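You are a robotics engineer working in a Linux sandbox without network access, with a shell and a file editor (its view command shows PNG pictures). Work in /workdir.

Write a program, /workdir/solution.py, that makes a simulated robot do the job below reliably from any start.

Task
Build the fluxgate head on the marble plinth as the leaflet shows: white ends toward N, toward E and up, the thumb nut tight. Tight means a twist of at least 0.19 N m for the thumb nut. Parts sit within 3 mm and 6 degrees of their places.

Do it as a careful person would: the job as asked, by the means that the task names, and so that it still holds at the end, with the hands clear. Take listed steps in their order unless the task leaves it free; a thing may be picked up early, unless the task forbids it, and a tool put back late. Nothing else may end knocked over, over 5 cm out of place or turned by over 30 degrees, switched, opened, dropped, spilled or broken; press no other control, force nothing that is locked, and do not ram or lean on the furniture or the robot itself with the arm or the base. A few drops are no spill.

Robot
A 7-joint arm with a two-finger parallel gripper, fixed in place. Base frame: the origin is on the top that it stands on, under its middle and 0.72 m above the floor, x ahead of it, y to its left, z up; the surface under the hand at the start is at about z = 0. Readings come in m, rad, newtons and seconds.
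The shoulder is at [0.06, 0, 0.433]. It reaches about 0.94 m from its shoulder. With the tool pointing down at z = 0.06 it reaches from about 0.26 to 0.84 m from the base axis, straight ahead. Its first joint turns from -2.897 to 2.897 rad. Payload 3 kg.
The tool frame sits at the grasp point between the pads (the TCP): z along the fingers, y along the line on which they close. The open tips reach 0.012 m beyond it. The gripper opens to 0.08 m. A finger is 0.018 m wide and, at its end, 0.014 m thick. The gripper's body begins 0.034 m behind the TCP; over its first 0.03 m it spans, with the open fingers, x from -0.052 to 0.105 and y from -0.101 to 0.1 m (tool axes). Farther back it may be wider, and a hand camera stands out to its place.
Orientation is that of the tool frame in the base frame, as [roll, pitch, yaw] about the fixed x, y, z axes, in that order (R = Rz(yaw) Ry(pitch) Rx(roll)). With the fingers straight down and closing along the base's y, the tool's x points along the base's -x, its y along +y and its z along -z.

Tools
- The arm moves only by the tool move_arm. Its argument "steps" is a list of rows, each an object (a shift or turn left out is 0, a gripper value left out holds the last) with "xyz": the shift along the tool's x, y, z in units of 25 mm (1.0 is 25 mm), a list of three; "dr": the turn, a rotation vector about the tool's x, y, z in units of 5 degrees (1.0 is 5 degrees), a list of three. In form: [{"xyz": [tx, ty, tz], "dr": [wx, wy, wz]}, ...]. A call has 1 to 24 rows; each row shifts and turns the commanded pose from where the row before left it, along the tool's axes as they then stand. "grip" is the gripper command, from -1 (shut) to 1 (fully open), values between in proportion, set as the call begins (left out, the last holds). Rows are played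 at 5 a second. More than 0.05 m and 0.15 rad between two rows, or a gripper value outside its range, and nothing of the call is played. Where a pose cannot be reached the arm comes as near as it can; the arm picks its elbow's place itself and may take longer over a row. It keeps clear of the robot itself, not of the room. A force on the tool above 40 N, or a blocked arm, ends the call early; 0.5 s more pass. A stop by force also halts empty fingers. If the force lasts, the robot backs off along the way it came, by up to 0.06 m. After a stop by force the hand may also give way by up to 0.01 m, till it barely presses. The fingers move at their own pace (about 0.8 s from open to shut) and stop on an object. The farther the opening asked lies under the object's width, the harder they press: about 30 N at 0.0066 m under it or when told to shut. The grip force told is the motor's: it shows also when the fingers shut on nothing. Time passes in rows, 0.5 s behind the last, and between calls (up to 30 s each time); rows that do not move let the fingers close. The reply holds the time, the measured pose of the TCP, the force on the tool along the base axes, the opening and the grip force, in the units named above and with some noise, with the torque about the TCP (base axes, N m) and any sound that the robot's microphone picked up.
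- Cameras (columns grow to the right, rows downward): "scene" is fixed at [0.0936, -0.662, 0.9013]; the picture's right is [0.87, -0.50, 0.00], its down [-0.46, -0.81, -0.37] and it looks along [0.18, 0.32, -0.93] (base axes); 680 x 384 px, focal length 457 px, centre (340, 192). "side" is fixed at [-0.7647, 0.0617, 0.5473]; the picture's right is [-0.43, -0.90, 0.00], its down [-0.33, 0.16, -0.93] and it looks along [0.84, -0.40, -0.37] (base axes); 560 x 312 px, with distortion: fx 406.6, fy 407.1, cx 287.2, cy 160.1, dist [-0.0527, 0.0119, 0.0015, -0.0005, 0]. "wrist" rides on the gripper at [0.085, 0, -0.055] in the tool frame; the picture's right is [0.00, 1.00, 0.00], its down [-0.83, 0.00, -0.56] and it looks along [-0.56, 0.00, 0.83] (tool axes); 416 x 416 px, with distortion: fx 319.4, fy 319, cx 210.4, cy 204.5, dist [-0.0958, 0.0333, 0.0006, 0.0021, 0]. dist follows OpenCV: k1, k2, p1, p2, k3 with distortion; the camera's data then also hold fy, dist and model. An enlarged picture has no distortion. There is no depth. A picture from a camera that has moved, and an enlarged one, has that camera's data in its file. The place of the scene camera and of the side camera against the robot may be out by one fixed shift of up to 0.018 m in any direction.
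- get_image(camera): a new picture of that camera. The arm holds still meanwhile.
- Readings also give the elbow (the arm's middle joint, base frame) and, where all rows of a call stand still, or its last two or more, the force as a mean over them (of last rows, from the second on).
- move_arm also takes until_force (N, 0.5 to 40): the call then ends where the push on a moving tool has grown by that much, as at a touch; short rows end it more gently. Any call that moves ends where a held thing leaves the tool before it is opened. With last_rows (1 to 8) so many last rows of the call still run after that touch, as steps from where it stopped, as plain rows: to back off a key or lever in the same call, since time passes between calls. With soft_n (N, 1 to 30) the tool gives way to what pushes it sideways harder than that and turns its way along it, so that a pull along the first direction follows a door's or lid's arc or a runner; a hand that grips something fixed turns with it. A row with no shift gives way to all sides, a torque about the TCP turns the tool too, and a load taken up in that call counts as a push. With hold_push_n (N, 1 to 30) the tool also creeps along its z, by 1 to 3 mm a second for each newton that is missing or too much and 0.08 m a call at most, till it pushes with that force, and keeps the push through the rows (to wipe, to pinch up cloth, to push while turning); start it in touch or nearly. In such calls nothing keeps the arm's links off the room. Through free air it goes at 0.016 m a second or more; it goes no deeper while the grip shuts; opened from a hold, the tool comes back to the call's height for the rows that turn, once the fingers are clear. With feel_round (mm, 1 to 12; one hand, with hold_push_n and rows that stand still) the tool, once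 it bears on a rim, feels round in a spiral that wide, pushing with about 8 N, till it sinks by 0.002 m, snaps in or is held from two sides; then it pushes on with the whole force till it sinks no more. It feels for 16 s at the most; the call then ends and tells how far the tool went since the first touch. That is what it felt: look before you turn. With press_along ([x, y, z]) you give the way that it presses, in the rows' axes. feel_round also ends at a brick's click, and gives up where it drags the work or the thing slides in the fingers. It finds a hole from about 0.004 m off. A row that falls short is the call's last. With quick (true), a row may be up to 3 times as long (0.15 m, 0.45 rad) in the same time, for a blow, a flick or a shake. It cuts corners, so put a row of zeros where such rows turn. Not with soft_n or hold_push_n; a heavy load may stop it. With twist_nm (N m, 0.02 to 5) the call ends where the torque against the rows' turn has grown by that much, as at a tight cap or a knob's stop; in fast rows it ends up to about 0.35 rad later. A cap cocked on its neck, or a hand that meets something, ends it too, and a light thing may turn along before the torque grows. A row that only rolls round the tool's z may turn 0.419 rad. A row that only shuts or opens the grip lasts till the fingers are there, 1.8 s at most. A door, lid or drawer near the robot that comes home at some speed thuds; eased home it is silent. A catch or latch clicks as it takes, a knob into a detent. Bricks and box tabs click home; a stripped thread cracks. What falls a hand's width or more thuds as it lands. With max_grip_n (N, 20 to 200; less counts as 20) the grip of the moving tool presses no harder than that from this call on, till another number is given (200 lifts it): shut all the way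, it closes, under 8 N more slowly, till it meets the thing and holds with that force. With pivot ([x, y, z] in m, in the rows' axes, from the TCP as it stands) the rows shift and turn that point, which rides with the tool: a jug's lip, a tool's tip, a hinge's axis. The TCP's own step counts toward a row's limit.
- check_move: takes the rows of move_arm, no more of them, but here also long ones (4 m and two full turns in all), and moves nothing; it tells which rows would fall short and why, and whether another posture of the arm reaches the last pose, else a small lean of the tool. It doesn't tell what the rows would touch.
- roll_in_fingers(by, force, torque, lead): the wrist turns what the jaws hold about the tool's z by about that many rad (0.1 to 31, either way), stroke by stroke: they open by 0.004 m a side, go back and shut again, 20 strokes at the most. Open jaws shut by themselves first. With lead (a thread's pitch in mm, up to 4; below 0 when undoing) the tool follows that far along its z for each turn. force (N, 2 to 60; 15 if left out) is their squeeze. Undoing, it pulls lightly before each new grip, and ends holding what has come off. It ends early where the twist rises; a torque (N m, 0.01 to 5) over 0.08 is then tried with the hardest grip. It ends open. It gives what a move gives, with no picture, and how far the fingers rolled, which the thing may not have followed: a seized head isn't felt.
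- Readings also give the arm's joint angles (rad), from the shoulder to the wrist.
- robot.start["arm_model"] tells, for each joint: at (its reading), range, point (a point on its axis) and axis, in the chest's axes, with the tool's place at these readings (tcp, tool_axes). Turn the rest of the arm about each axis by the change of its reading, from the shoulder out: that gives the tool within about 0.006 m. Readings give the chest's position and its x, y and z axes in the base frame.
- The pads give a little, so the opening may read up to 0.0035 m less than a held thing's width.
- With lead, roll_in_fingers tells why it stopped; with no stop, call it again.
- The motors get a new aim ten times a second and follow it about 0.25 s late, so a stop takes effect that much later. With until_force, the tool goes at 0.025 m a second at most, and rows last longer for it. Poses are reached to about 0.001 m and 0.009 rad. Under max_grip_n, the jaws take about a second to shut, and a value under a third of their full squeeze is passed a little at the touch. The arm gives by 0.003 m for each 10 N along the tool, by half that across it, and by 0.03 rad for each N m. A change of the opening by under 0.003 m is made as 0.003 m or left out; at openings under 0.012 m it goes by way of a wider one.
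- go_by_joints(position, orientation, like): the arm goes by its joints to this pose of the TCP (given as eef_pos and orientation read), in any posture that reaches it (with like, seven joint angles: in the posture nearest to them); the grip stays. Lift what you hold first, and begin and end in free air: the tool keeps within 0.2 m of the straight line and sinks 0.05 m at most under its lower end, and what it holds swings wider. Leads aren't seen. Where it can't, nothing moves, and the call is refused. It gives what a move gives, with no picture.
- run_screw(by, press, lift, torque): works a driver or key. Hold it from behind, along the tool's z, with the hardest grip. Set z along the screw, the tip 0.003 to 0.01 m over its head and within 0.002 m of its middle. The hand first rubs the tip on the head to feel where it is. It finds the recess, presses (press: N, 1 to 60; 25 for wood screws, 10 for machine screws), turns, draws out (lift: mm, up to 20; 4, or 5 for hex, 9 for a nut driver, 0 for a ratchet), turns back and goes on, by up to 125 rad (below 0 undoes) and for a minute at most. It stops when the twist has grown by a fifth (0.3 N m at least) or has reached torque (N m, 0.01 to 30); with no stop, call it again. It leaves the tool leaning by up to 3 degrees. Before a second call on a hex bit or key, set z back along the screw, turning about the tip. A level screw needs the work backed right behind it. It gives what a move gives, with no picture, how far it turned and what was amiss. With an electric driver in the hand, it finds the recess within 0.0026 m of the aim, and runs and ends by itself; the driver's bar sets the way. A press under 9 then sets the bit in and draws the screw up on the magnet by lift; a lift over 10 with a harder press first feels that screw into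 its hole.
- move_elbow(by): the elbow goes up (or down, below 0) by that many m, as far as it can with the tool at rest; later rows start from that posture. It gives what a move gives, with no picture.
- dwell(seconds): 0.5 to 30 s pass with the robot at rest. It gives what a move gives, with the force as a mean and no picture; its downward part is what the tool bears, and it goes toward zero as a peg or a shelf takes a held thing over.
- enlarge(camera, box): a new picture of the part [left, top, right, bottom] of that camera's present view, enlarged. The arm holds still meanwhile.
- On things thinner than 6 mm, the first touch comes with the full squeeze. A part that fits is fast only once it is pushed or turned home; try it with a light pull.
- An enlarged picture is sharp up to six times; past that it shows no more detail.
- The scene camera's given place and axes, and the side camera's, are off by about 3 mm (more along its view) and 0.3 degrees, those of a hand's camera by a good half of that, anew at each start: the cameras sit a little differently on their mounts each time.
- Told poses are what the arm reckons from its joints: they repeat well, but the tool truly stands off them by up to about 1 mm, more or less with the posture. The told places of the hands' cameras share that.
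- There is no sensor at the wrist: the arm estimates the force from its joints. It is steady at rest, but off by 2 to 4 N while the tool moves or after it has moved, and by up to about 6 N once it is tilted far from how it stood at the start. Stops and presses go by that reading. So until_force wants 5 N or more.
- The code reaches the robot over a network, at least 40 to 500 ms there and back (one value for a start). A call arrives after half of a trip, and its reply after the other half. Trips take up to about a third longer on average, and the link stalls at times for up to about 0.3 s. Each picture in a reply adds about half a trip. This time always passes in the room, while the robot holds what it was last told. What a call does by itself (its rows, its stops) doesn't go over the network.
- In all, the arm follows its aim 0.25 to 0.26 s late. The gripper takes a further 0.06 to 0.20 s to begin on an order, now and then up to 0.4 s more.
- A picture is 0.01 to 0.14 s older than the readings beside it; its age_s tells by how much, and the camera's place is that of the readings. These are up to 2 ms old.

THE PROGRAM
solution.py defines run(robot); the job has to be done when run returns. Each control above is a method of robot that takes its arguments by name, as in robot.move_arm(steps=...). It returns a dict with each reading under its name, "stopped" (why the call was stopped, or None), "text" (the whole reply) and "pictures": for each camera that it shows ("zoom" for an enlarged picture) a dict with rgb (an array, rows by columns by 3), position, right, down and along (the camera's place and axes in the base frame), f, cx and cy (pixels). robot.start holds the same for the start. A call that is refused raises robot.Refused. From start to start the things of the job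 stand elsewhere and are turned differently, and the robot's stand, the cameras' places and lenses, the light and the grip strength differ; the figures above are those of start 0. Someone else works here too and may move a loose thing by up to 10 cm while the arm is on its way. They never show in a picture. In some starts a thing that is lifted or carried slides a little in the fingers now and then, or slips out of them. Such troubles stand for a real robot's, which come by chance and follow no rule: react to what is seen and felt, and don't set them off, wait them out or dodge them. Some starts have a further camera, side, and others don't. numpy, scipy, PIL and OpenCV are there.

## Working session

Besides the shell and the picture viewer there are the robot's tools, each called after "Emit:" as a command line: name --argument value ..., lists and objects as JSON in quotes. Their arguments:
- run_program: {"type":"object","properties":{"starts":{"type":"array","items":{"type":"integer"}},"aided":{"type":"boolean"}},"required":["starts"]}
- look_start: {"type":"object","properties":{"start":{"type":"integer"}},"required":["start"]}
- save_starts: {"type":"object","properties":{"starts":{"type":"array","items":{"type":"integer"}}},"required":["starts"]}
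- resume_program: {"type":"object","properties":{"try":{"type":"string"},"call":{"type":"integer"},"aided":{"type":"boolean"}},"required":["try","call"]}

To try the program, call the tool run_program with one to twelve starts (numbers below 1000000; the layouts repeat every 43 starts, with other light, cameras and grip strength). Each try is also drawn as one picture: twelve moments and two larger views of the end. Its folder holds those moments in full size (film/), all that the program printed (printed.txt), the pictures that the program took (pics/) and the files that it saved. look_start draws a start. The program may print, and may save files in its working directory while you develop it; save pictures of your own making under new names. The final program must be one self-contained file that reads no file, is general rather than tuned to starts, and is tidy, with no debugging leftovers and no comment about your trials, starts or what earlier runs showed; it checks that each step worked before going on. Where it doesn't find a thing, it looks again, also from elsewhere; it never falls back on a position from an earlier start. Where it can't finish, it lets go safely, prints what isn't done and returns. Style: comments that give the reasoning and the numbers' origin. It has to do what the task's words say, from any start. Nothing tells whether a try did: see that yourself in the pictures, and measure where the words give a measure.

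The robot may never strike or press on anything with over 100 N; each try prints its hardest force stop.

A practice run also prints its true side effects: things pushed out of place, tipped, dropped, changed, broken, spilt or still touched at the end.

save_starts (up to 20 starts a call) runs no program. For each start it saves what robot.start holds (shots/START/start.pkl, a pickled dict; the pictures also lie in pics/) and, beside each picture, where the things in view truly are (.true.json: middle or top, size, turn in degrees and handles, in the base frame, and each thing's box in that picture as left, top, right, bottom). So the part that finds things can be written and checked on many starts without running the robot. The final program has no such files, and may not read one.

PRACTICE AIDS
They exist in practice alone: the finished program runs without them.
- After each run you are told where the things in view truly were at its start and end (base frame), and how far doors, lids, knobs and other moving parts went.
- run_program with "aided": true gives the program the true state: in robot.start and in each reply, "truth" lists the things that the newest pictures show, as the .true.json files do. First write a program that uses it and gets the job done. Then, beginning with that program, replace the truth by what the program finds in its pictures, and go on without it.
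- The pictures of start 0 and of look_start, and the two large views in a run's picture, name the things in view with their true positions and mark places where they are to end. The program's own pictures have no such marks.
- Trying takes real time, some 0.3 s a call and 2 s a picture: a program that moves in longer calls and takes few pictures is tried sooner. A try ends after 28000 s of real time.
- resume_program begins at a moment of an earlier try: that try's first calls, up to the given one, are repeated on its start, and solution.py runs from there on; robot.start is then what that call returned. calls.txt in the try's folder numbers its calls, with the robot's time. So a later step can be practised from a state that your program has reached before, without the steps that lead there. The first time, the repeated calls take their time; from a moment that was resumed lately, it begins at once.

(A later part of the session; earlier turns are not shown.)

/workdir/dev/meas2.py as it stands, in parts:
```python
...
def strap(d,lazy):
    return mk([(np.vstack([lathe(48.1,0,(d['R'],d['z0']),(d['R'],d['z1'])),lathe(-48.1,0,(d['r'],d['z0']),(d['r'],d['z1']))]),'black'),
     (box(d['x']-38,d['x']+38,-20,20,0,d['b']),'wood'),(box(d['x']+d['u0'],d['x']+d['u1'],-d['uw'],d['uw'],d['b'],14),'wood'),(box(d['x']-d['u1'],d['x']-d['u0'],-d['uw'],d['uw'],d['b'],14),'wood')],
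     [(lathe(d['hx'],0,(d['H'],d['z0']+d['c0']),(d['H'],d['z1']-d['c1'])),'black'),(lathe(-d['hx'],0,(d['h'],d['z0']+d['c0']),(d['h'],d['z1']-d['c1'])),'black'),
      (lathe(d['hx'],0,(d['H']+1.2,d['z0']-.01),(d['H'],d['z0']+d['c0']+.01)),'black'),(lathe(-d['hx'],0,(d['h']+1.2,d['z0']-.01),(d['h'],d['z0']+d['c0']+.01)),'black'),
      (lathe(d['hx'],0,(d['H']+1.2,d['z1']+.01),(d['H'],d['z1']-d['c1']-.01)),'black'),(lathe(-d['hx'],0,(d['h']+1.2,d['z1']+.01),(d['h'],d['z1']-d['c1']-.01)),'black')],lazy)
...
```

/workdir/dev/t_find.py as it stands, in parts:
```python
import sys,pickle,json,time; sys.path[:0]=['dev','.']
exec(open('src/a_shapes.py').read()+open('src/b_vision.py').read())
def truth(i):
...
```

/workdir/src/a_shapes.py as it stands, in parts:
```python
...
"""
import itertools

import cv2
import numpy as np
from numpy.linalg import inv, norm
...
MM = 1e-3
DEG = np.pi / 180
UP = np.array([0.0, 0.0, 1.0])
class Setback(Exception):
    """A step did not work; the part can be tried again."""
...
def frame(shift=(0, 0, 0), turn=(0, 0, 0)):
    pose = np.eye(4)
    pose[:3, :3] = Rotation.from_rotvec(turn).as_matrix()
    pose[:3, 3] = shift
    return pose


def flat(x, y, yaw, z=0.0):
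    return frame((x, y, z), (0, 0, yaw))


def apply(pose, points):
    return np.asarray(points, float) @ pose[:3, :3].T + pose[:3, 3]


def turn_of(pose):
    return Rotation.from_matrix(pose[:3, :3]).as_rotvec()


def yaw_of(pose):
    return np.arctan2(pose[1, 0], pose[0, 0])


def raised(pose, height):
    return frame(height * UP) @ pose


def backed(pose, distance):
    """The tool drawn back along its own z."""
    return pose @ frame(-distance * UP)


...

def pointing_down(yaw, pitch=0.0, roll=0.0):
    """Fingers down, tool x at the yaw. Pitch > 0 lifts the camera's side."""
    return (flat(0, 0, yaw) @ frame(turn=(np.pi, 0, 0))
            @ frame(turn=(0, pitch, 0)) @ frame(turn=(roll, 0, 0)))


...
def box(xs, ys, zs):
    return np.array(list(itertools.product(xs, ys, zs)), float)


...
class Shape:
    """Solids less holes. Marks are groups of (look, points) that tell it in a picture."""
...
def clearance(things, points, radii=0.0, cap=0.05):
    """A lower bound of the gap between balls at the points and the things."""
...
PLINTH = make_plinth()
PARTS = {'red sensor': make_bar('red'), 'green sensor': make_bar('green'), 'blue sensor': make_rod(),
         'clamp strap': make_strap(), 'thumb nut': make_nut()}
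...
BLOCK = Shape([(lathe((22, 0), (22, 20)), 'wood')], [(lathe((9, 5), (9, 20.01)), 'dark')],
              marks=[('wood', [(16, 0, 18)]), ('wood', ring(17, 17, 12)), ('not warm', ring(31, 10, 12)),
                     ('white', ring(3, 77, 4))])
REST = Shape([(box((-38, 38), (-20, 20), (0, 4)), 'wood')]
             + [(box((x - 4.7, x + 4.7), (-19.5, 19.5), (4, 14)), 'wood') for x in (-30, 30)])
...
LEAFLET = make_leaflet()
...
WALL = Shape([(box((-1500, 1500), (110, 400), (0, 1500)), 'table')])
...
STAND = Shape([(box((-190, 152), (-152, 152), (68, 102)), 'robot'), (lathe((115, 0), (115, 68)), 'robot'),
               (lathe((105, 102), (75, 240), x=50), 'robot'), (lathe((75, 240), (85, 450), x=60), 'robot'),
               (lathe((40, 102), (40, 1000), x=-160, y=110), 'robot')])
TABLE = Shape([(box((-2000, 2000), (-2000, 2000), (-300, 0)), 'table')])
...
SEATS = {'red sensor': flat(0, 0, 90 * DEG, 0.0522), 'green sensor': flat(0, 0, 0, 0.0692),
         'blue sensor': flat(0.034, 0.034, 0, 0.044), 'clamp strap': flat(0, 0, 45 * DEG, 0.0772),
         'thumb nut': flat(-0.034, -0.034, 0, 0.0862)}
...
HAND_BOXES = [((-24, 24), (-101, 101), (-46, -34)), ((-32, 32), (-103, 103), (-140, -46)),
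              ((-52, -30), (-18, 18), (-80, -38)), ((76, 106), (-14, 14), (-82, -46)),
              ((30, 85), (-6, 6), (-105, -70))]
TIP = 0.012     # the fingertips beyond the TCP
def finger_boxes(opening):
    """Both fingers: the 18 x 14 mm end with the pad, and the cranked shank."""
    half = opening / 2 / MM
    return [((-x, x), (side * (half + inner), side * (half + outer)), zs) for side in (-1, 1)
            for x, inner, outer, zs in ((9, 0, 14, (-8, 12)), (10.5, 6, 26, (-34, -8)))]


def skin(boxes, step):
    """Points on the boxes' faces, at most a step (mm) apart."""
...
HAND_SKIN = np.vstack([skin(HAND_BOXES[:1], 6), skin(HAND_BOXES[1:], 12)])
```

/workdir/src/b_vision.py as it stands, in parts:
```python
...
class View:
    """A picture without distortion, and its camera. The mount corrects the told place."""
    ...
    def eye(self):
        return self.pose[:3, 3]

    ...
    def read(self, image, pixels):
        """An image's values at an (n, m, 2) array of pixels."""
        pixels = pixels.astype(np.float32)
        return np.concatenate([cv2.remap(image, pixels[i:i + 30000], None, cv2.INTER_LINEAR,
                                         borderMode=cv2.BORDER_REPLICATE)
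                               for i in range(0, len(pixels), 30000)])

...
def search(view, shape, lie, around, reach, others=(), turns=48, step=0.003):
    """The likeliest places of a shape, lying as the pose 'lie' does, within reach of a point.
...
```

View /workdir/pics/v.png

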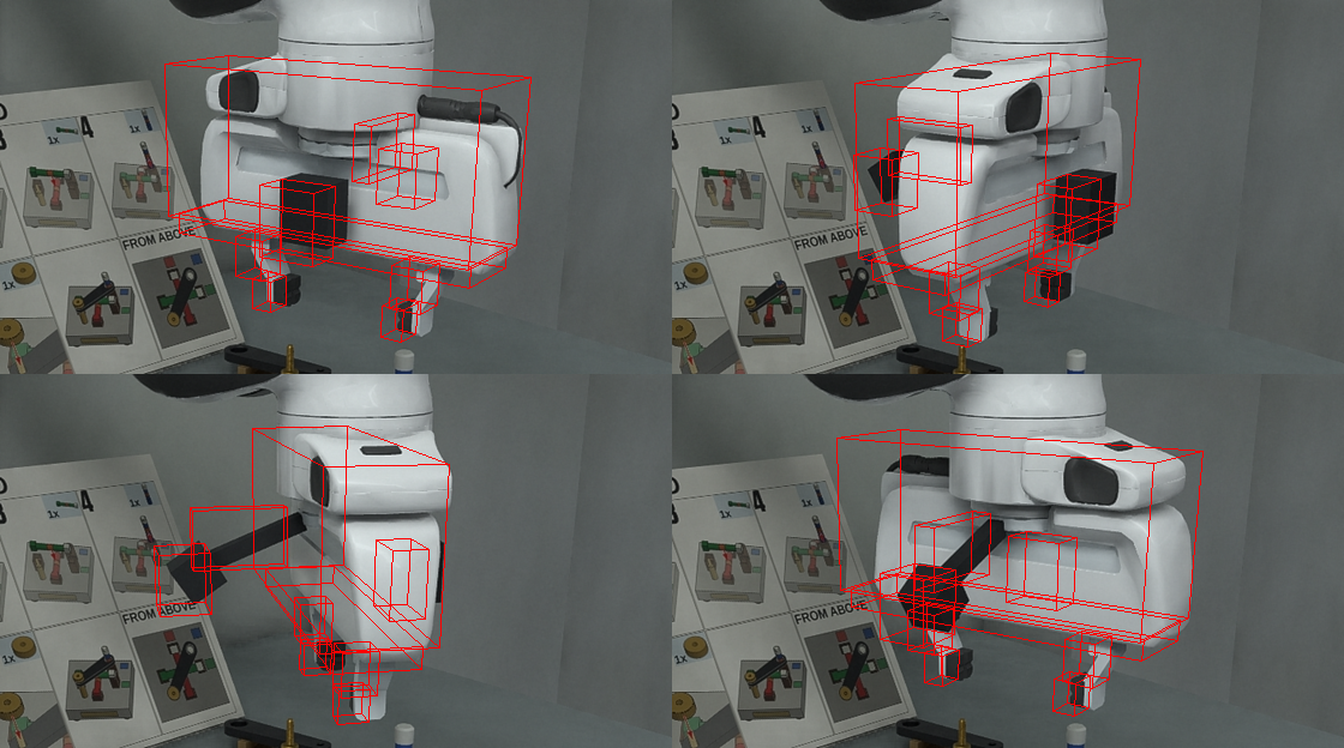

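```bash
cd /workdir && python - <<'EOF'
s=open('src/a_shapes.py').read()
s=s.replace("import itertools\n","import itertools\nfrom collections import namedtuple\nfrom functools import lru_cache\n")
s=s.replace("""    pose[:3, :3] = Rotation.from_rotvec(turn).as_matrix()
""","""    pose[:3, :3] = cv2.Rodrigues(np.array(turn, float))[0]
""")
s=s.replace('''def pointing_down(''','''def apart(a, b):
    """The distance and the angle between two poses."""
    return norm(a[:3, 3] - b[:3, 3]), norm(turn_of(inv(a) @ b))


def stations(path, step, turn=0.1):
    """Poses along straight legs through the path, no more than a step and a turn apart."""
    poses = []
    for start, end in zip(path, path[1:]):
        change = inv(start) @ end
        count = int(max(norm(change[:3, 3]) / step, norm(turn_of(change)) / turn)) + 1
        poses += [start @ frame(change[:3, 3] * k / count, turn_of(change) * k / count)
                  for k in range(1, count + 1)]
    return poses


def pointing_down(''')
s=s.replace("""for x, inner, outer, zs in ((9, 0, 14, (-8, 12)), (10.5, 6, 26, (-34, -8)))]""",
"""for x, inner, outer, zs in ((9, 0, 14, (-8, 12)), (10, 4, 20, (-20, -8)), (10.5, 6, 26, (-34, -20)))]""")
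s+='''

@lru_cache(maxsize=None)
def finger_skin(opening):
    return skin(finger_boxes(opening), 4)


def hand_shape(opening):
    """What of the hand its own camera sees, drawn 1 mm fuller to be sure of what it hides."""
    return Shape([(box(*[(min(span) - 1, max(span) + 1) for span in spans]), 'robot')
                  for spans in HAND_BOXES[:2] + finger_boxes(opening)])
'''
open('src/a_shapes.py','w').write(s)
EOF
cat > src/c_arm.py <<'EOF'


# ---------------------------------------------------------------- the arm

def pose_of(reply):
    return frame(reply['eef_pos'], Rotation.from_euler('xyz', reply['orientation']).as_rotvec())


class Chain:
    """The arm's joints, as the robot's own model tells them."""

    def __init__(self, start):
        model = start['arm_model']
        chest = frame(start['chest position'])
        chest[:3, :3] = np.transpose(start['chest axes'])
        self.at, self.limits = np.array(model['at']), np.array(model['range'])
        self.points = apply(chest, model['point'])
        self.axes = model['axis'] @ chest[:3, :3].T / norm(model['axis'], axis=1, keepdims=True)
        self.tool = pose_of(start)
        self.shoulder = self.points[0]

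    def place(self, joints):
        """The tool's pose, and each joint's point and axis."""
        pose, points, axes = np.eye(4), [], []
        for point, axis, turn in zip(self.points, self.axes, joints - self.at):
            points.append(apply(pose, point))
            axes.append(pose[:3, :3] @ axis)
            about = frame(turn=axis * turn)
            about[:3, 3] = point - about[:3, :3] @ point
            pose = pose @ about
        return pose @ self.tool, np.array(points), np.array(axes)

    def bearing(self, point):
        return np.arctan2(*(point - self.shoulder)[1::-1])

    def solve(self, pose, joints=None):
        """Joint angles for a pose, or None: near the given ones, else with the elbow straight up."""
        if joints is None:
            bearing, middle = self.bearing(pose[:3, 3]), self.limits[6].mean()
            wrist = middle + (bearing - yaw_of(pose) - middle) % (2 * np.pi) - np.pi
            joints = (bearing, 0.4, 0, 2.0, 0, np.pi - 2.4, wrist)
        joints, free = np.array(joints, float), [0, 1, 3, 4, 5, 6]
        for _ in range(25):
            tool, points, axes = self.place(joints)
            miss = np.r_[pose[:3, 3] - tool[:3, 3], 0.3 * turn_of(pose @ inv(tool))]    # 1 rad as 0.3 m
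            if norm(miss) < 0.3 * MM:
                return joints if self.slack(joints) > 0 else None
            jacobian = np.c_[np.cross(axes, tool[:3, 3] - points), 0.3 * axes][free]
            step = np.linalg.solve(jacobian @ jacobian.T + 1e-5 * np.eye(6), jacobian @ miss)
            joints[free] += step / max(1, np.abs(step).max() / 0.4)
        return None

    def slack(self, joints):
        """How far (rad) the joints are from their limits, and the elbow from straight (0.47 rad)."""
        return min((joints - self.limits[:, 0]).min(), (self.limits[:, 1] - joints).min(), joints[3] - 0.55)

    def balls(self, joints):
        """Balls that hold the upper arm, the forearm and the wrist."""
        tool, points, _ = self.place(joints)
        spine = np.array([*points[[1, 2, 3, 4]], apply(tool, (0, 0, -0.22)), apply(tool, (0, 0, -0.13))])
        radii = np.array([0.08, 0.08, 0.1, 0.1, 0.055, 0.05])
        return (np.linspace(spine[:-1], spine[1:], 6).reshape(-1, 3), np.linspace(radii[:-1], radii[1:], 6).ravel())


class Arm:
    """Moves the tool to poses, and keeps the newest readings."""

    def __init__(self, robot):
        self.robot = robot
        self.chain = Chain(robot.start)
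        self.note(robot.start)

    def note(self, reply):
        self.reply, self.pose = reply, pose_of(reply)
        self.joints, self.opening = np.array(reply['joint angles']), reply['grip_width']
        return reply['stopped']

    def rows(self, path, step):
        poses = [self.pose] + stations([self.pose, *path], step)
        changes = [inv(a) @ b for a, b in zip(poses, poses[1:])]
        return [{'xyz': (c[:3, 3] / 0.025).tolist(), 'dr': (turn_of(c) / (5 * DEG)).tolist()} for c in changes]

    def can_follow(self, *path):
        return not self.robot.check_move(steps=self.rows(path, 0.03)[:24]).get('would fall short')

    def play(self, path, step, **options):
        """Gives the reason if the move was stopped."""
        rows = self.rows(path, step)
        for first in range(0, len(rows), 24):
            if self.note(self.robot.move_arm(steps=rows[first:first + 24], **options)):
                break
        return self.reply['stopped']

    def move(self, *path, step=0.025, **options):
        """Straight legs through free air."""
        stopped = self.play(path, step, **options)
        if stopped or apart(self.pose, path[-1])[0] > 0.005:
            raise Setback(f'the hand did not get through: {stopped or "it fell short"}')

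    def line_up(self, pose):
        """Friction leaves the tool up to 1 mm off; the readings are steadier, so correct by them."""
        for _ in range(3):
            self.move(pose)
            if np.less(apart(self.pose, pose), (0.35 * MM, 0.3 * DEG)).all():
                break

    def feel(self, pose, force=7.0):
        """Toward a pose until something resists. A stop comes 0.25 s late: at 7 mm/s that adds some 5 N."""
        return self.play([pose], 1.4 * MM, until_force=force)

    def swing(self, joints, pose):
        """By the joints, in legs short enough for the robot to take the way that was checked."""
        legs = np.linspace(self.joints, joints, int(np.abs(joints - self.joints)[:6].max()) + 2)[1:]
        for leg in legs:
            end = pose if np.allclose(leg, joints) else self.chain.place(leg)[0]
            try:
                stopped = self.note(self.robot.go_by_joints(
                    position=end[:3, 3].tolist(), like=leg.tolist(),
                    orientation=Rotation.from_matrix(end[:3, :3]).as_euler('xyz').tolist()))
            except self.robot.Refused as refusal:
                stopped = refusal
            if stopped:
                raise Setback(f'the arm did not get there: {stopped}')

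    def open_to(self, opening):
        """0 shuts. The rows give the fingers the 1.2 s that they may take."""
        self.note(self.robot.move_arm(steps=[{}] * 4, grip=min(opening / 0.04 - 1, 1.0)))

    def rest(self):
        self.note(self.robot.dwell(seconds=0.5))
EOF
cat > src/d_plan.py <<'EOF'


# ---------------------------------------------------------------- planning

SHAPES = {'plinth': PLINTH, 'block': BLOCK, 'rest': REST, 'table': TABLE, **PARTS,
          'leaflet': LEAFLET, 'wall': WALL, 'stand': STAND}
FURNITURE = ('leaflet', 'wall', 'stand')
ROUND = ('blue sensor', 'thumb nut')        # about their z

HOVER = 0.075       # the camera has a part in the middle of its picture from this far back
TRAVEL = 0.16       # the fingertips then pass 28 mm over the finished head
# How far over its seat each part is still 4 mm clear of what takes it.
ENTRY = {'red sensor': 0.013, 'green sensor': 0.013, 'blue sensor': 0.036, 'clamp strap': 0.047, 'thumb nut': 0.017}

Grip = namedtuple('Grip', 'cost tool opening width held')
Load = namedtuple('Load', 'name width held')        # held: the part's pose in the tool frame


def holds(name, pose):
    """Where the fingers can take a part: (cost, point, width, fingertips' level, yaws) in the base frame."""
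    upright = abs(pose[2, 2]) > 0.8
    if name in ROUND and upright:
        # High on the rod, to end over its socket; on the nut's disc, to end over the strap.
        z, width, below = (0.066, 0.016, 0.011) if name == 'blue sensor' else (0.0085, 0.0258, 0.0055)
        point = apply(pose, z * UP)
        return [(0, point, width, point[2] - below, np.arange(0, 360, 15) * DEG)]
    if name == 'blue sensor':
        spots = [(0, (0, 0, 62), 16, 6.5), (1, (0, 0, 52), 14.3, 6.5)]
    elif name == 'thumb nut':
        spots = [(0, (0, 0, 8.5), 25.8, 9)]
    elif name == 'clamp strap':
        # The strap ends on the green sensor, so no fingertip may stand out under it.
        # A deeper hold serves only to fetch it.
        spots = [(abs(x) / 15 + extra, (x, 0, 4.5), 26 + x / 12, below) for x in (0, -20, 20, -44, 44)
                 for extra, below in ((0, 3.7), (1, 10), (2, 16.5))]
    else:
        spots = [(abs(x) / 15, (x, 0, 0), 15.7 if abs(x) > 30 else 14.1, 6.5) for x in (0, -12, 12, -22, 22, -41, 41)]
    along = pose[:2, 2 if name in ROUND else 0]
    yaws = np.arctan2(along[1], along[0]) + np.array([0, np.pi])
    return [(cost, apply(pose, np.array(point) * MM), width * MM, apply(pose, np.array(point) * MM)[2] - below * MM,
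             yaws) for cost, point, width, below in spots]


def grips(name, pose):
    """The ways to take a part, the plainest first.

    The hand may lean along the pads (pitch) or across them (roll). It may also come
    askew onto a long part, which then turns to the pads as they close.
    """
    found = []
    skews = (0,) if name in ROUND else (0, -20, 20, -40, 40)
    rolls = (0, -8, 8, -18, 18, -28, 28) if name == 'clamp strap' else (0, -8, 8)
    for cost, point, width, level, yaws in holds(name, pose):
        for yaw, pitch, roll, skew in itertools.product(yaws, (0, -12, 12, -24, 24, -35, 35, -45, 45), rolls, skews):
            if roll and skew:
                continue
            tool = pointing_down(yaw, pitch * DEG, roll * DEG)
            # 7 mm of air at each pad, but 3 mm in a roll, which takes the lower finger toward the table.
            opening = round(width / np.cos(skew * DEG) + 0.018 * abs(np.tan(skew * DEG))
                            + (0.006 if roll else 0.014), 3)
            way = tool[2, :3] * (1, 0, 1) / norm(tool[2, ::2][:2])          # upward, along the pads
            lowest = -np.abs(tool[2, :3]) @ (0.009, opening / 2 + 0.014, TIP)
            rise = (level - lowest - point[2]) / (way @ tool[2, :3])
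            cover = np.abs(way) @ (0.009, 0, TIP) - rise                   # of the pads beyond the part's middle
            if 3 * MM < cover < 12 * MM:
                tool[:3, 3] = point + tool[:3, :3] @ way * rise
                turned = frame(point) @ flat(0, 0, skew * DEG) @ frame(-point) @ tool
                found.append(Grip(cost + abs(pitch) / 15 + abs(roll) / 4 + abs(skew) / 12,
                                  turned, opening, width, inv(tool) @ pose))
    return sorted(found, key=lambda grip: grip.cost)


def spins(name):
    """The turns that leave a part's place as it is."""
    return [flat(0, 0, yaw * DEG) for yaw in (range(0, 360, 15) if name in ROUND else (0,))]


class Planner:
    """Chooses grips and ways that the arm reaches and that touch nothing else."""

    def __init__(self, arm, places):
        self.arm, self.chain, self.places = arm, arm.chain, places

    def things(self, *but):
        return [(SHAPES[name], pose) for name, pose in self.places.items() if name not in but]

    def hand_gap(self, tool, opening, name=None, load=None):
        """The room round the hand, less 3 mm for its body and 15 mm toward the furniture.

        The fingers may touch the named part. A load counts as part of the hand.
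        """
        fingers, body = apply(tool, finger_skin(round(opening, 3))), apply(tool, HAND_SKIN)
        if load:
            edges = np.vstack([solid.edges[::3] for solid in PARTS[load.name].solids])
            fingers = np.vstack([fingers, apply(tool @ load.held, np.linspace(edges[:, 0], edges[:, 1], 6).reshape(-1, 3))])
        furniture = [(SHAPES[key], self.places[key]) for key in FURNITURE if key in self.places]
        gap = clearance(self.things(name, *FURNITURE), fingers)
        if gap > 0:
            gap = clearance(self.things(*FURNITURE), body, 0.003, gap)
        if gap > 0:
            gap = clearance(furniture, np.vstack([fingers, body]), 0.015, gap)
        return gap

    def arm_gap(self, joints):
        things = [(SHAPES[key], self.places[key]) for key in ('leaflet', 'wall', 'table') if key in self.places]
        return clearance(things, *self.chain.balls(joints))

    def follow(self, path, opening, name=None, load=None, joints=None):
        """The postures along straight legs, or None if the arm cannot follow them freely."""
        poses = ([path[0]] if joints is None else []) + stations(path, 0.015, 0.15)
        if any(self.hand_gap(pose, opening, name, load) <= 0 for pose in poses):
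            return None
        postures = []
        for pose in poses[:-1:3] + poses[-1:]:
            joints = self.chain.solve(pose, joints)
            if joints is None or self.arm_gap(joints) <= 0:
                return None
            postures.append(joints)
        return postures

    def aloft(self, pose, height=TRAVEL):
        """The pose lifted to a height, and with the wrist where the arm is neither folded nor stretched."""
        wrist = (apply(pose, (0, 0, -0.21)) - self.chain.shoulder) * (1, 1, 0)
        radial = wrist * (np.clip(norm(wrist), 0.31, 0.72) / norm(wrist) - 1)
        return frame(radial + max(height - pose[2, 3], 0) * UP) @ pose

    def strain(self, path, opening, name=None):
        """What it costs to have the tool at the start of a path, and leave by it; None if it cannot be done."""
        postures = self.follow([*path, self.aloft(path[-1])], opening, name)
        if postures is None or min(map(self.chain.slack, postures)) < 0.06:
            return None
        tight = max(0.0, 1 - min(map(self.chain.slack, postures)) / 0.4)
        return 2 * tight ** 2 + 0.1 * abs(postures[0][6] - self.arm.joints[6])

    def berths(self, load, place):
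        """(cost, tool pose) for each free way of holding the load at a place, the cheapest first."""
        found = []
        for spin in spins(load.name):
            tool = place @ spin @ inv(load.held)
            if tool[2, 2] < -0.5:
                cost = self.strain([tool, raised(tool, ENTRY[load.name] + 0.03)], load.width + 0.005, load.name)
                if cost is not None:
                    found.append((cost, tool))
        return sorted(found, key=lambda berth: berth[0])

    def seatings(self, load):
        """The berths at the load's seat. The nut is turned about the tool's z, so it has to lie on it."""
        if load.name == 'thumb nut' and (load.held[2, 2] > -np.cos(4 * DEG) or norm(
                apply(load.held, 0.0085 * UP)[:2]) > 3 * MM):
            return []
        return self.berths(load, self.places['plinth'] @ SEATS[load.name])

    def pickings(self, name, pose):
        """The grips that can be taken, in the order of their plain cost, each with its full cost."""
        for grip in grips(name, pose):
            cost = self.strain([grip.tool, backed(grip.tool, HOVER)], grip.opening, name)
            if cost is not None and self.strain(lift(grip.tool, name), grip.width, name) is not None:
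                yield grip.cost, grip._replace(cost=grip.cost + cost)

    def choose(self, name, pose, barred=()):
        """The best grip, and whether it also serves at the seat. A second grip costs like a lean of 45 degrees."""
        best, seatable = (np.inf, None, False), {}
        for plain, grip in self.pickings(name, pose):
            if plain > best[0] - 0.2:
                break
            if any(np.less(apart(grip.tool, tool), (0.004, 4 * DEG)).all() for tool in barred):
                continue
            key = tuple(np.round(grip.held[:3, 2:] if name in ROUND else grip.held[:3], 3).ravel())
            if key not in seatable:
                seatable[key] = self.seatings(Load(name, grip.width, grip.held))
            cost = grip.cost + (seatable[key][0][0] if seatable[key] else 3)
            if cost < best[0]:
                best = cost, grip, bool(seatable[key])
        return best[1:]

    def route(self, goal, load=None):
        """The way to a pose: up, across by the joints, and down. Gives (up, posture, over)."""
        here, opening = self.arm.pose, self.arm.opening
        name = load.name if load else None
        hang = -apply(flat(0, 0, 0, -here[2, 3]) @ here @ load.held, PARTS[name].corners)[:, 2].min() if load else 0
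        for height in max(hang - 0.02, 0) + TRAVEL + np.array([0, 0.06, 0.12, 0.2]):
            up, over = self.aloft(here, height), self.aloft(goal, height)
            start = self.chain.solve(up, self.arm.joints)
            down = self.follow([over, goal], opening, name, load)
            if start is not None and down is not None and all(
                    min(self.hand_gap(self.chain.place(joints)[0], opening, name, load), self.arm_gap(joints)) > 0
                    for joints in np.linspace(start, down[0], 25)[1:]):
                return up, down[0], over
        raise Setback('there is no free way for the arm')


def lift(tool, name):
    """Straight up until the part is out of whatever holds it, then back along the tool."""
    clear = raised(tool, 0.022 if name == 'blue sensor' else 0.015)
    return [tool, clear, backed(clear, HOVER - 0.02)]
EOF
cat > dev/t_plan.py <<'EOF'
exec(open('dev/t_find.py').read().split("if __name__")[0]+open('src/c_arm.py').read()+open('src/d_plan.py').read())
class R: pass
def setup(i):
    s=pickle.load(open(f'shots/{i}/start.pkl','rb')); T=truth(i); r=R(); r.start=s; arm=Arm(r)
    if 'leaflet' not in T: T['leaflet']=search(View(s['pictures']['scene']),LEAFLET,np.eye(4),T['marble plinth'][:3,3],0.5,[(STAND,np.eye(4))],120,0.008)[0][1]
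    pl={'table':np.eye(4),'stand':np.eye(4),'plinth':T['marble plinth'],'leaflet':T['leaflet'],'wall':T['leaflet'],'block':T['block'],'rest':raised(T['clamp strap'],-.014)@frame((.002,0,0)),'blue sensor':raised(T['block'],.005)}
    for n in PARTS:
        if n in T: pl[n]=T[n]
    return arm,pl,Planner(arm,pl)
if __name__=='__main__':
  for i in map(int,sys.argv[1:] or range(20)):
    arm,pl,P=setup(i); line=f'{i:2d}'
    for n in PARTS:
        t0=time.time(); g,ok=P.choose(n,pl[n])
        if g is None: line+=f' | {n[:3]} NONE'
        else:
            z=g.tool[:3,2]; h=g.held
            line+=f' | {n[:3]} {"ok" if ok else "RE"} c{g.cost:.1f} p{np.degrees(np.arcsin(g.tool[2,0])):.0f} r{np.degrees(np.arcsin(g.tool[2,1])):.0f} x{inv(h)[0,3]*1e3:.0f} o{g.opening*1e3:.0f}'
        line+=f' {time.time()-t0:.0f}s'
        pl[n]=pl['plinth']@SEATS[n]
    print(line,flush=True)
EOF
timeout 550 python dev/t_plan.py
```

```text
 0 | red ok c3.2 p0 r8 x0 o20 1s | gre ok c0.3 p0 r0 x-0 o28 0s | blu ok c0.2 p0 r0 x-0 o30 1s | cla ok c0.0 p0 r0 x0 o40 0s | thu RE c2.6 p-24 r0 x-0 o40 1s
 1 | red ok c3.3 p24 r0 x0 o36 1s | gre ok c2.7 p0 r0 x12 o36 1s | blu ok c0.1 p0 r0 x0 o30 1s | cla ok c2.6 p0 r0 x0 o48 2s | thu ok c0.1 p0 r0 x0 o40 1s
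 2 | red RE c6.4 p45 r0 x0 o48 3s | gre ok c0.9 p12 r0 x0 o28 0s | blu ok c0.2 p0 r0 x-0 o30 1s | cla ok c0.1 p0 r0 x0 o40 0s | thu RE c1.0 p-12 r0 x0 o40 1s
 3 | red ok c0.1 p0 r0 x-0 o28 0s | gre ok c1.8 p12 r0 x0 o28 1s | blu ok c0.1 p0 r0 x-0 o30 1s | cla RE c7.5 p45 r0 x-0 o63 24s | thu ok c0.1 p0 r0 x0 o40 1s
 4 | red RE c4.7 p-24 r0 x0 o36 4s | gre ok c3.9 p0 r8 x-12 o20 2s | blu ok c0.0 p0 r0 x0 o30 1s | cla ok c0.3 p0 r0 x-0 o40 0s | thu RE c1.3 p-12 r0 x0 o40 4s
 5 | red ok c0.2 p0 r0 x-0 o28 0s | gre ok c0.1 p0 r0 x0 o28 0s | blu ok c0.2 p0 r0 x-0 o30 1s | cla ok c2.8 p35 r0 x-0 o40 2s | thu ok c0.1 p0 r0 x-0 o40 1s
 6 | red ok c1.1 p0 r0 x-0 o28 1s | gre ok c2.2 p12 r0 x-0 o28 1s | blu ok c0.1 p0 r0 x-0 o30 1s | cla ok c0.2 p0 r0 x-0 o40 0s | thu ok c0.0 p0 r0 x-0 o40 1s
 7 | red ok c1.2 p-12 r0 x-0 o28 1s | gre ok c0.3 p0 r0 x0 o28 0s | blu ok c0.2 p0 r0 x-0 o30 1s | cla ok c0.2 p0 r0 x-0 o40 0s | thu RE c2.3 p-12 r0 x0 o40 2s
 8 | red ok c1.4 p12 r0 x0 o28 1s | gre ok c1.3 p12 r0 x0 o28 1s | blu ok c0.0 p0 r0 x-0 o30 1s | cla ok c0.0 p0 r0 x-0 o40 0s | thu ok c0.0 p0 r0 x0 o40 1s
 9 | red NONE 2s | gre ok c2.5 p35 r0 x-0 o28 1s | blu ok c0.0 p0 r0 x-0 o30 1s | cla ok c0.0 p0 r0 x0 o40 0s | thu RE c1.8 p12 r0 x0 o40 1s
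10 | red NONE 2s | gre ok c2.7 p24 r0 x12 o28 1s | blu ok c0.1 p0 r0 x-0 o30 1s | cla ok c0.1 p0 r0 x0 o40 0s | thu ok c0.0 p0 r0 x-0 o40 1s
11 | red ok c0.1 p0 r0 x-0 o28 0s | gre ok c1.4 p12 r0 x-0 o28 1s | blu ok c0.1 p0 r0 x-0 o30 1s | cla ok c1.0 p-12 r0 x-0 o40 0s | thu ok c0.1 p0 r0 x-0 o40 1s
12 | red ok c0.5 p0 r0 x-0 o28 0s | gre ok c2.0 p12 r0 x-12 o28 1s | blu ok c0.1 p0 r0 x-0 o30 1s | cla ok c0.1 p0 r0 x-0 o40 0s | thu RE c1.2 p-12 r0 x-0 o40 5s
13 | red NONE 2s | gre ok c1.0 p0 r0 x-0 o28 1s | blu ok c0.2 p0 r0 x0 o30 1s | cla ok c1.1 p12 r0 x0 o40 0s | thu ok c0.2 p0 r0 x0 o40 1s
14 | red ok c0.1 p0 r0 x0 o28 0s | gre ok c1.0 p12 r0 x-0 o28 1s | blu ok c0.1 p0 r0 x-0 o30 1s | cla ok c0.2 p0 r0 x-0 o40 0s | thu ok c0.1 p0 r0 x0 o40 1s
15 | red ok c3.6 p0 r0 x0 o48 2s | gre ok c2.9 p12 r8 x0 o20 1s | blu ok c0.1 p0 r0 x-0 o30 1s | cla ok c0.1 p0 r0 x0 o40 0s | thu ok c0.1 p0 r0 x-0 o40 1s
16 | red ok c0.3 p0 r0 x-0 o28 0s | gre ok c1.4 p12 r0 x0 o28 1s | blu ok c0.2 p0 r0 x-0 o30 1s | cla ok c0.3 p0 r0 x-0 o40 0s | thu ok c0.2 p0 r0 x-0 o40 1s
17 | red ok c3.1 p0 r8 x0 o20 3s | gre ok c2.1 p0 r8 x-0 o20 1s | blu ok c0.0 p0 r0 x0 o30 1s | cla ok c0.0 p0 r0 x-0 o40 1s | thu RE c0.0 p0 r0 x-0 o40 7s
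18 | red ok c1.1 p0 r0 x0 o28 1s | gre ok c0.0 p0 r0 x0 o28 0s | blu ok c0.2 p0 r0 x-0 o30 1s | cla ok c0.1 p0 r0 x-0 o40 0s | thu RE c1.7 p12 r0 x-0 o40 3s
19 | red ok c0.0 p0 r0 x-0 o28 0s | gre ok c0.0 p0 r0 x-0 o28 0s | blu ok c0.2 p0 r0 x-0 o30 1s | cla ok c0.1 p0 r0 x0 o40 0s | thu ok c0.0 p0 r0 x-0 o40 2s
```

```bash
cd /workdir && cat src/a_shapes.py src/c_arm.py > solution.py && cat >> solution.py <<'EOF'

def run(robot):
    arm=Arm(robot)
    for az in (0,-45,-90):
      for yaw,pitch in ((0,0),(180,0),(90,0),(-90,0),(0,-30),(180,30)):
        for z in (0.0135,0.06) if pitch==0 and az==0 else (0.0135,):
            d=np.array([np.cos(az*DEG),np.sin(az*DEG),0])
            T=frame(arm.chain.shoulder*(1,1,0)+d*0.36+0.35*UP)@pointing_down((az+yaw+ (0 if yaw else 25))*DEG,pitch*DEG)
            q=arm.chain.solve(T)
            if q is None: print('no ik',az,yaw,pitch); continue
            if z<0.02:
                try: arm.swing(q,T)
                except Setback as e: print(e); continue
            T=frame(arm.chain.shoulder*(1,1,0)+d*0.32+z*UP)@T@frame()
            T[:3,3]=arm.chain.shoulder*(1,1,0)+d*0.32+z*UP
            P=[arm.pose]+[frame(-d*0.01*k)@T for k in range(22)]
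            C=[inv(a)@b for a,b in zip(P,P[1:])]
            r=robot.check_move(steps=[{'xyz': (c[:3, 3] / 0.025).tolist(), 'dr': (turn_of(c) / (5 * DEG)).tolist()} for c in C])
            print(az,yaw,pitch,z,{k:v for k,v in r.items() if k not in('text','pictures')} if (az,yaw,z)==(0,0,0.0135) else '', r['text'][:330].replace('\n',' / '))
EOF
```

```text
(no output)
```

Emit:
run_program --starts '[9]'

```text
start 9: the program ran to its end; ended at 82 s after 39 calls; force stops 0; side effects: none; picture: runs/008_start9/film.png
truly, at the start (base frame, m): marble plinth middle [0.27, -0.275, 0.05], turned -123.0 degrees; fluxgate sensor middle [0.131, -0.178, 0.008], turned -36.0 degrees; fluxgate sensor middle [0.011, -0.238, 0.008], turned -125.0 degrees; fluxgate sensor middle [0.461, -0.321, 0.043], turned -39.0 degrees; clamp strap middle [0.374, -0.491, 0.019], turned 44.0 degrees; thumb nut middle [0.248, -0.11, 0.007], turned 87.0 degrees
truly, at the end (base frame, m): marble plinth middle [0.27, -0.275, 0.05], turned -123.0 degrees; fluxgate sensor middle [0.131, -0.178, 0.008], turned -36.0 degrees; fluxgate sensor middle [0.011, -0.238, 0.008], turned -125.0 degrees; fluxgate sensor middle [0.461, -0.321, 0.043], turned -39.0 degrees; clamp strap middle [0.374, -0.491, 0.019], turned 44.0 degrees; thumb nut middle [0.248, -0.11, 0.007], turned 87.0 degrees
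ot's body; short by 0.008 m and 0.0 rad; no clear posture reaches the last pose from here)
-45 180 0 0.0135  would fall short: row 9, 10, 11, 12, 13, 14, 15, 16, 17, 18, 19, 20, 21, 22 (row 9: the arm would meet the robot's body; short by 0.006 m and 0.0 rad; no clear posture reaches the last pose from here)
-45 90 0 0.0135  would fall short: row 9, 10, 11, 12, 13, 14, 15, 16, 17, 18, 19, 20, 21, 22 (row 9: the arm would meet the robot's body; short by 0.004 m and 0.0 rad; no clear posture reaches the last pose from here)
-45 -90 0 0.0135  would fall short: row 10, 11, 12, 13, 14, 15, 16, 17, 18, 19, 20, 21, 22 (row 10: joint 6 at its end (1 is at the shoulder); short by 0.011 m and 0.0 rad; no clear posture reaches the last pose from here)
-45 0 -30 0.0135  would fall short: row 18, 19, 20, 21, 22 (row 18: the arm would meet the robot's body; short by 0.012 m and 0.0 rad; no clear posture reaches the last pose from here)
-45 180 30 0.0135  would fall short: row 19, 20, 21, 22 (row 19: the arm would meet the robot's body; short by 0.009 m and 0.0 rad; no clear posture reaches the last pose from here; it does with the tool turned by [0.367, 0.367, 0.0] rad about the base axes)
-90 0 0 0.0135  would fall short: row 15, 16, 17, 18, 19, 20, 21, 22 (row 15: the arm would meet the robot's body; short by 0.013 m and 0.0 rad; no clear posture reaches the last pose from here)
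-90 180 0 0.0135  would fall short: row 10, 11, 12, 13, 14, 15, 16, 17, 18, 19, 20, 21, 22 (row 10: joint 6 at its end (1 is at the shoulder); short by 0.011 m and 0.0 rad; no clear posture reaches the last pose from here)
-90 90 0 0.0135  would fall short: row 10, 11, 12, 13, 14, 15, 16, 17, 18, 19, 20, 21, 22 (row 10: joint 6 at its end (1 is at the shoulder); short by 0.004 m and 0.0 rad; no clear posture reaches the last pose from here)
-90 -90 0 0.0135  would fall short: row 10, 11, 12, 13, 14, 15, 16, 17, 18, 19, 20, 21, 22 (row 10: joint 6 at its end (1 is at the shoulder); short by 0.004 m and 0.0 rad; no clear posture reaches the last pose from here)
-90 0 -30 0.0135  would fall short: row 18, 19, 20, 21, 22 (row 18: the arm would meet the robot's body; short by 0.009 m and 0.0 rad; no clear posture reaches the last pose from here)
-90 180 30 0.0135  would fall short: row 19, 20, 21, 22 (row 19: the arm would meet the robot's body; short by 0.009 m and 0.0 rad; no clear posture reaches the last pose from here; it does with the tool turned by [0.524, 0.0, 0.0] rad about the base axes)
```

```bash
cd /workdir && sed -E 's/row ([0-9]+)(, [0-9]+)+/row \1../g' runs/008_start9/printed.txt | cut -c1-170
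```

```text
0 0 0 0.0135 {'stopped': None, 'would fall short': "row 19.. (row 19: the arm would meet the robot's body; short by 0.01 m and 0.0 rad; no clear posture reaches the last 
0 0 0 0.06  would fall short: row 18.. (row 18: the arm would meet the robot's body; short by 0.006 m and 0.0 rad; no clear posture reaches the last pose from here)
0 180 0 0.0135  would fall short: row 14.. (row 14: the arm would meet the robot's body; short by 0.008 m and 0.0 rad; no clear posture reaches the last pose from here)
0 180 0 0.06  would fall short: row 13.. (row 13: joint 4, 6 at its end (1 is at the shoulder); short by 0.012 m and 0.0 rad; no clear posture reaches the last pose from 
0 90 0 0.0135  would fall short: row 15.. (row 15: the arm would meet the robot's body; short by 0.008 m and 0.0 rad; no clear posture reaches the last pose from here)
0 90 0 0.06  would fall short: row 14.. (row 14: the arm would meet the robot's body; short by 0.005 m and 0.0 rad; no clear posture reaches the last pose from here)
0 -90 0 0.0135  would fall short: row 15.. (row 15: the arm would meet the robot's body; short by 0.013 m and 0.0 rad; no clear posture reaches the last pose from here)
0 -90 0 0.06  would fall short: row 13.. (row 13: joint 4, 6 at its end (1 is at the shoulder); short by 0.012 m and 0.0 rad; no clear posture reaches the last pose from 
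the arm did not get there: the arm was blocked; the commanded pose is now the measured one
the arm did not get there: the arm was blocked (hand on something outside); the commanded pose is now the measured one
-45 0 0 0.0135  would fall short: row 14.. (row 14: the arm would meet the robot's body; short by 0.008 m and 0.0 rad; no clear posture reaches the last pose from here)
-45 180 0 0.0135  would fall short: row 9.. (row 9: the arm would meet the robot's body; short by 0.006 m and 0.0 rad; no clear posture reaches the last pose from here)
-45 90 0 0.0135  would fall short: row 9.. (row 9: the arm would meet the robot's body; short by 0.004 m and 0.0 rad; no clear posture reaches the last pose from here)
-45 -90 0 0.0135  would fall short: row 10.. (row 10: joint 6 at its end (1 is at the shoulder); short by 0.011 m and 0.0 rad; no clear posture reaches the last pose from
-45 0 -30 0.0135  would fall short: row 18.. (row 18: the arm would meet the robot's body; short by 0.012 m and 0.0 rad; no clear posture reaches the last pose from here)
-45 180 30 0.0135  would fall short: row 19.. (row 19: the arm would meet the robot's body; short by 0.009 m and 0.0 rad; no clear posture reaches the last pose from here
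-90 0 0 0.0135  would fall short: row 15.. (row 15: the arm would meet the robot's body; short by 0.013 m and 0.0 rad; no clear posture reaches the last pose from here)
-90 180 0 0.0135  would fall short: row 10.. (row 10: joint 6 at its end (1 is at the shoulder); short by 0.011 m and 0.0 rad; no clear posture reaches the last pose from
-90 90 0 0.0135  would fall short: row 10.. (row 10: joint 6 at its end (1 is at the shoulder); short by 0.004 m and 0.0 rad; no clear posture reaches the last pose from 
-90 -90 0 0.0135  would fall short: row 10.. (row 10: joint 6 at its end (1 is at the shoulder); short by 0.004 m and 0.0 rad; no clear posture reaches the last pose from
-90 0 -30 0.0135  would fall short: row 18.. (row 18: the arm would meet the robot's body; short by 0.009 m and 0.0 rad; no clear posture reaches the last pose from here)
-90 180 30 0.0135  would fall short: row 19.. (row 19: the arm would meet the robot's body; short by 0.009 m and 0.0 rad; no clear posture reaches the last pose from here
```

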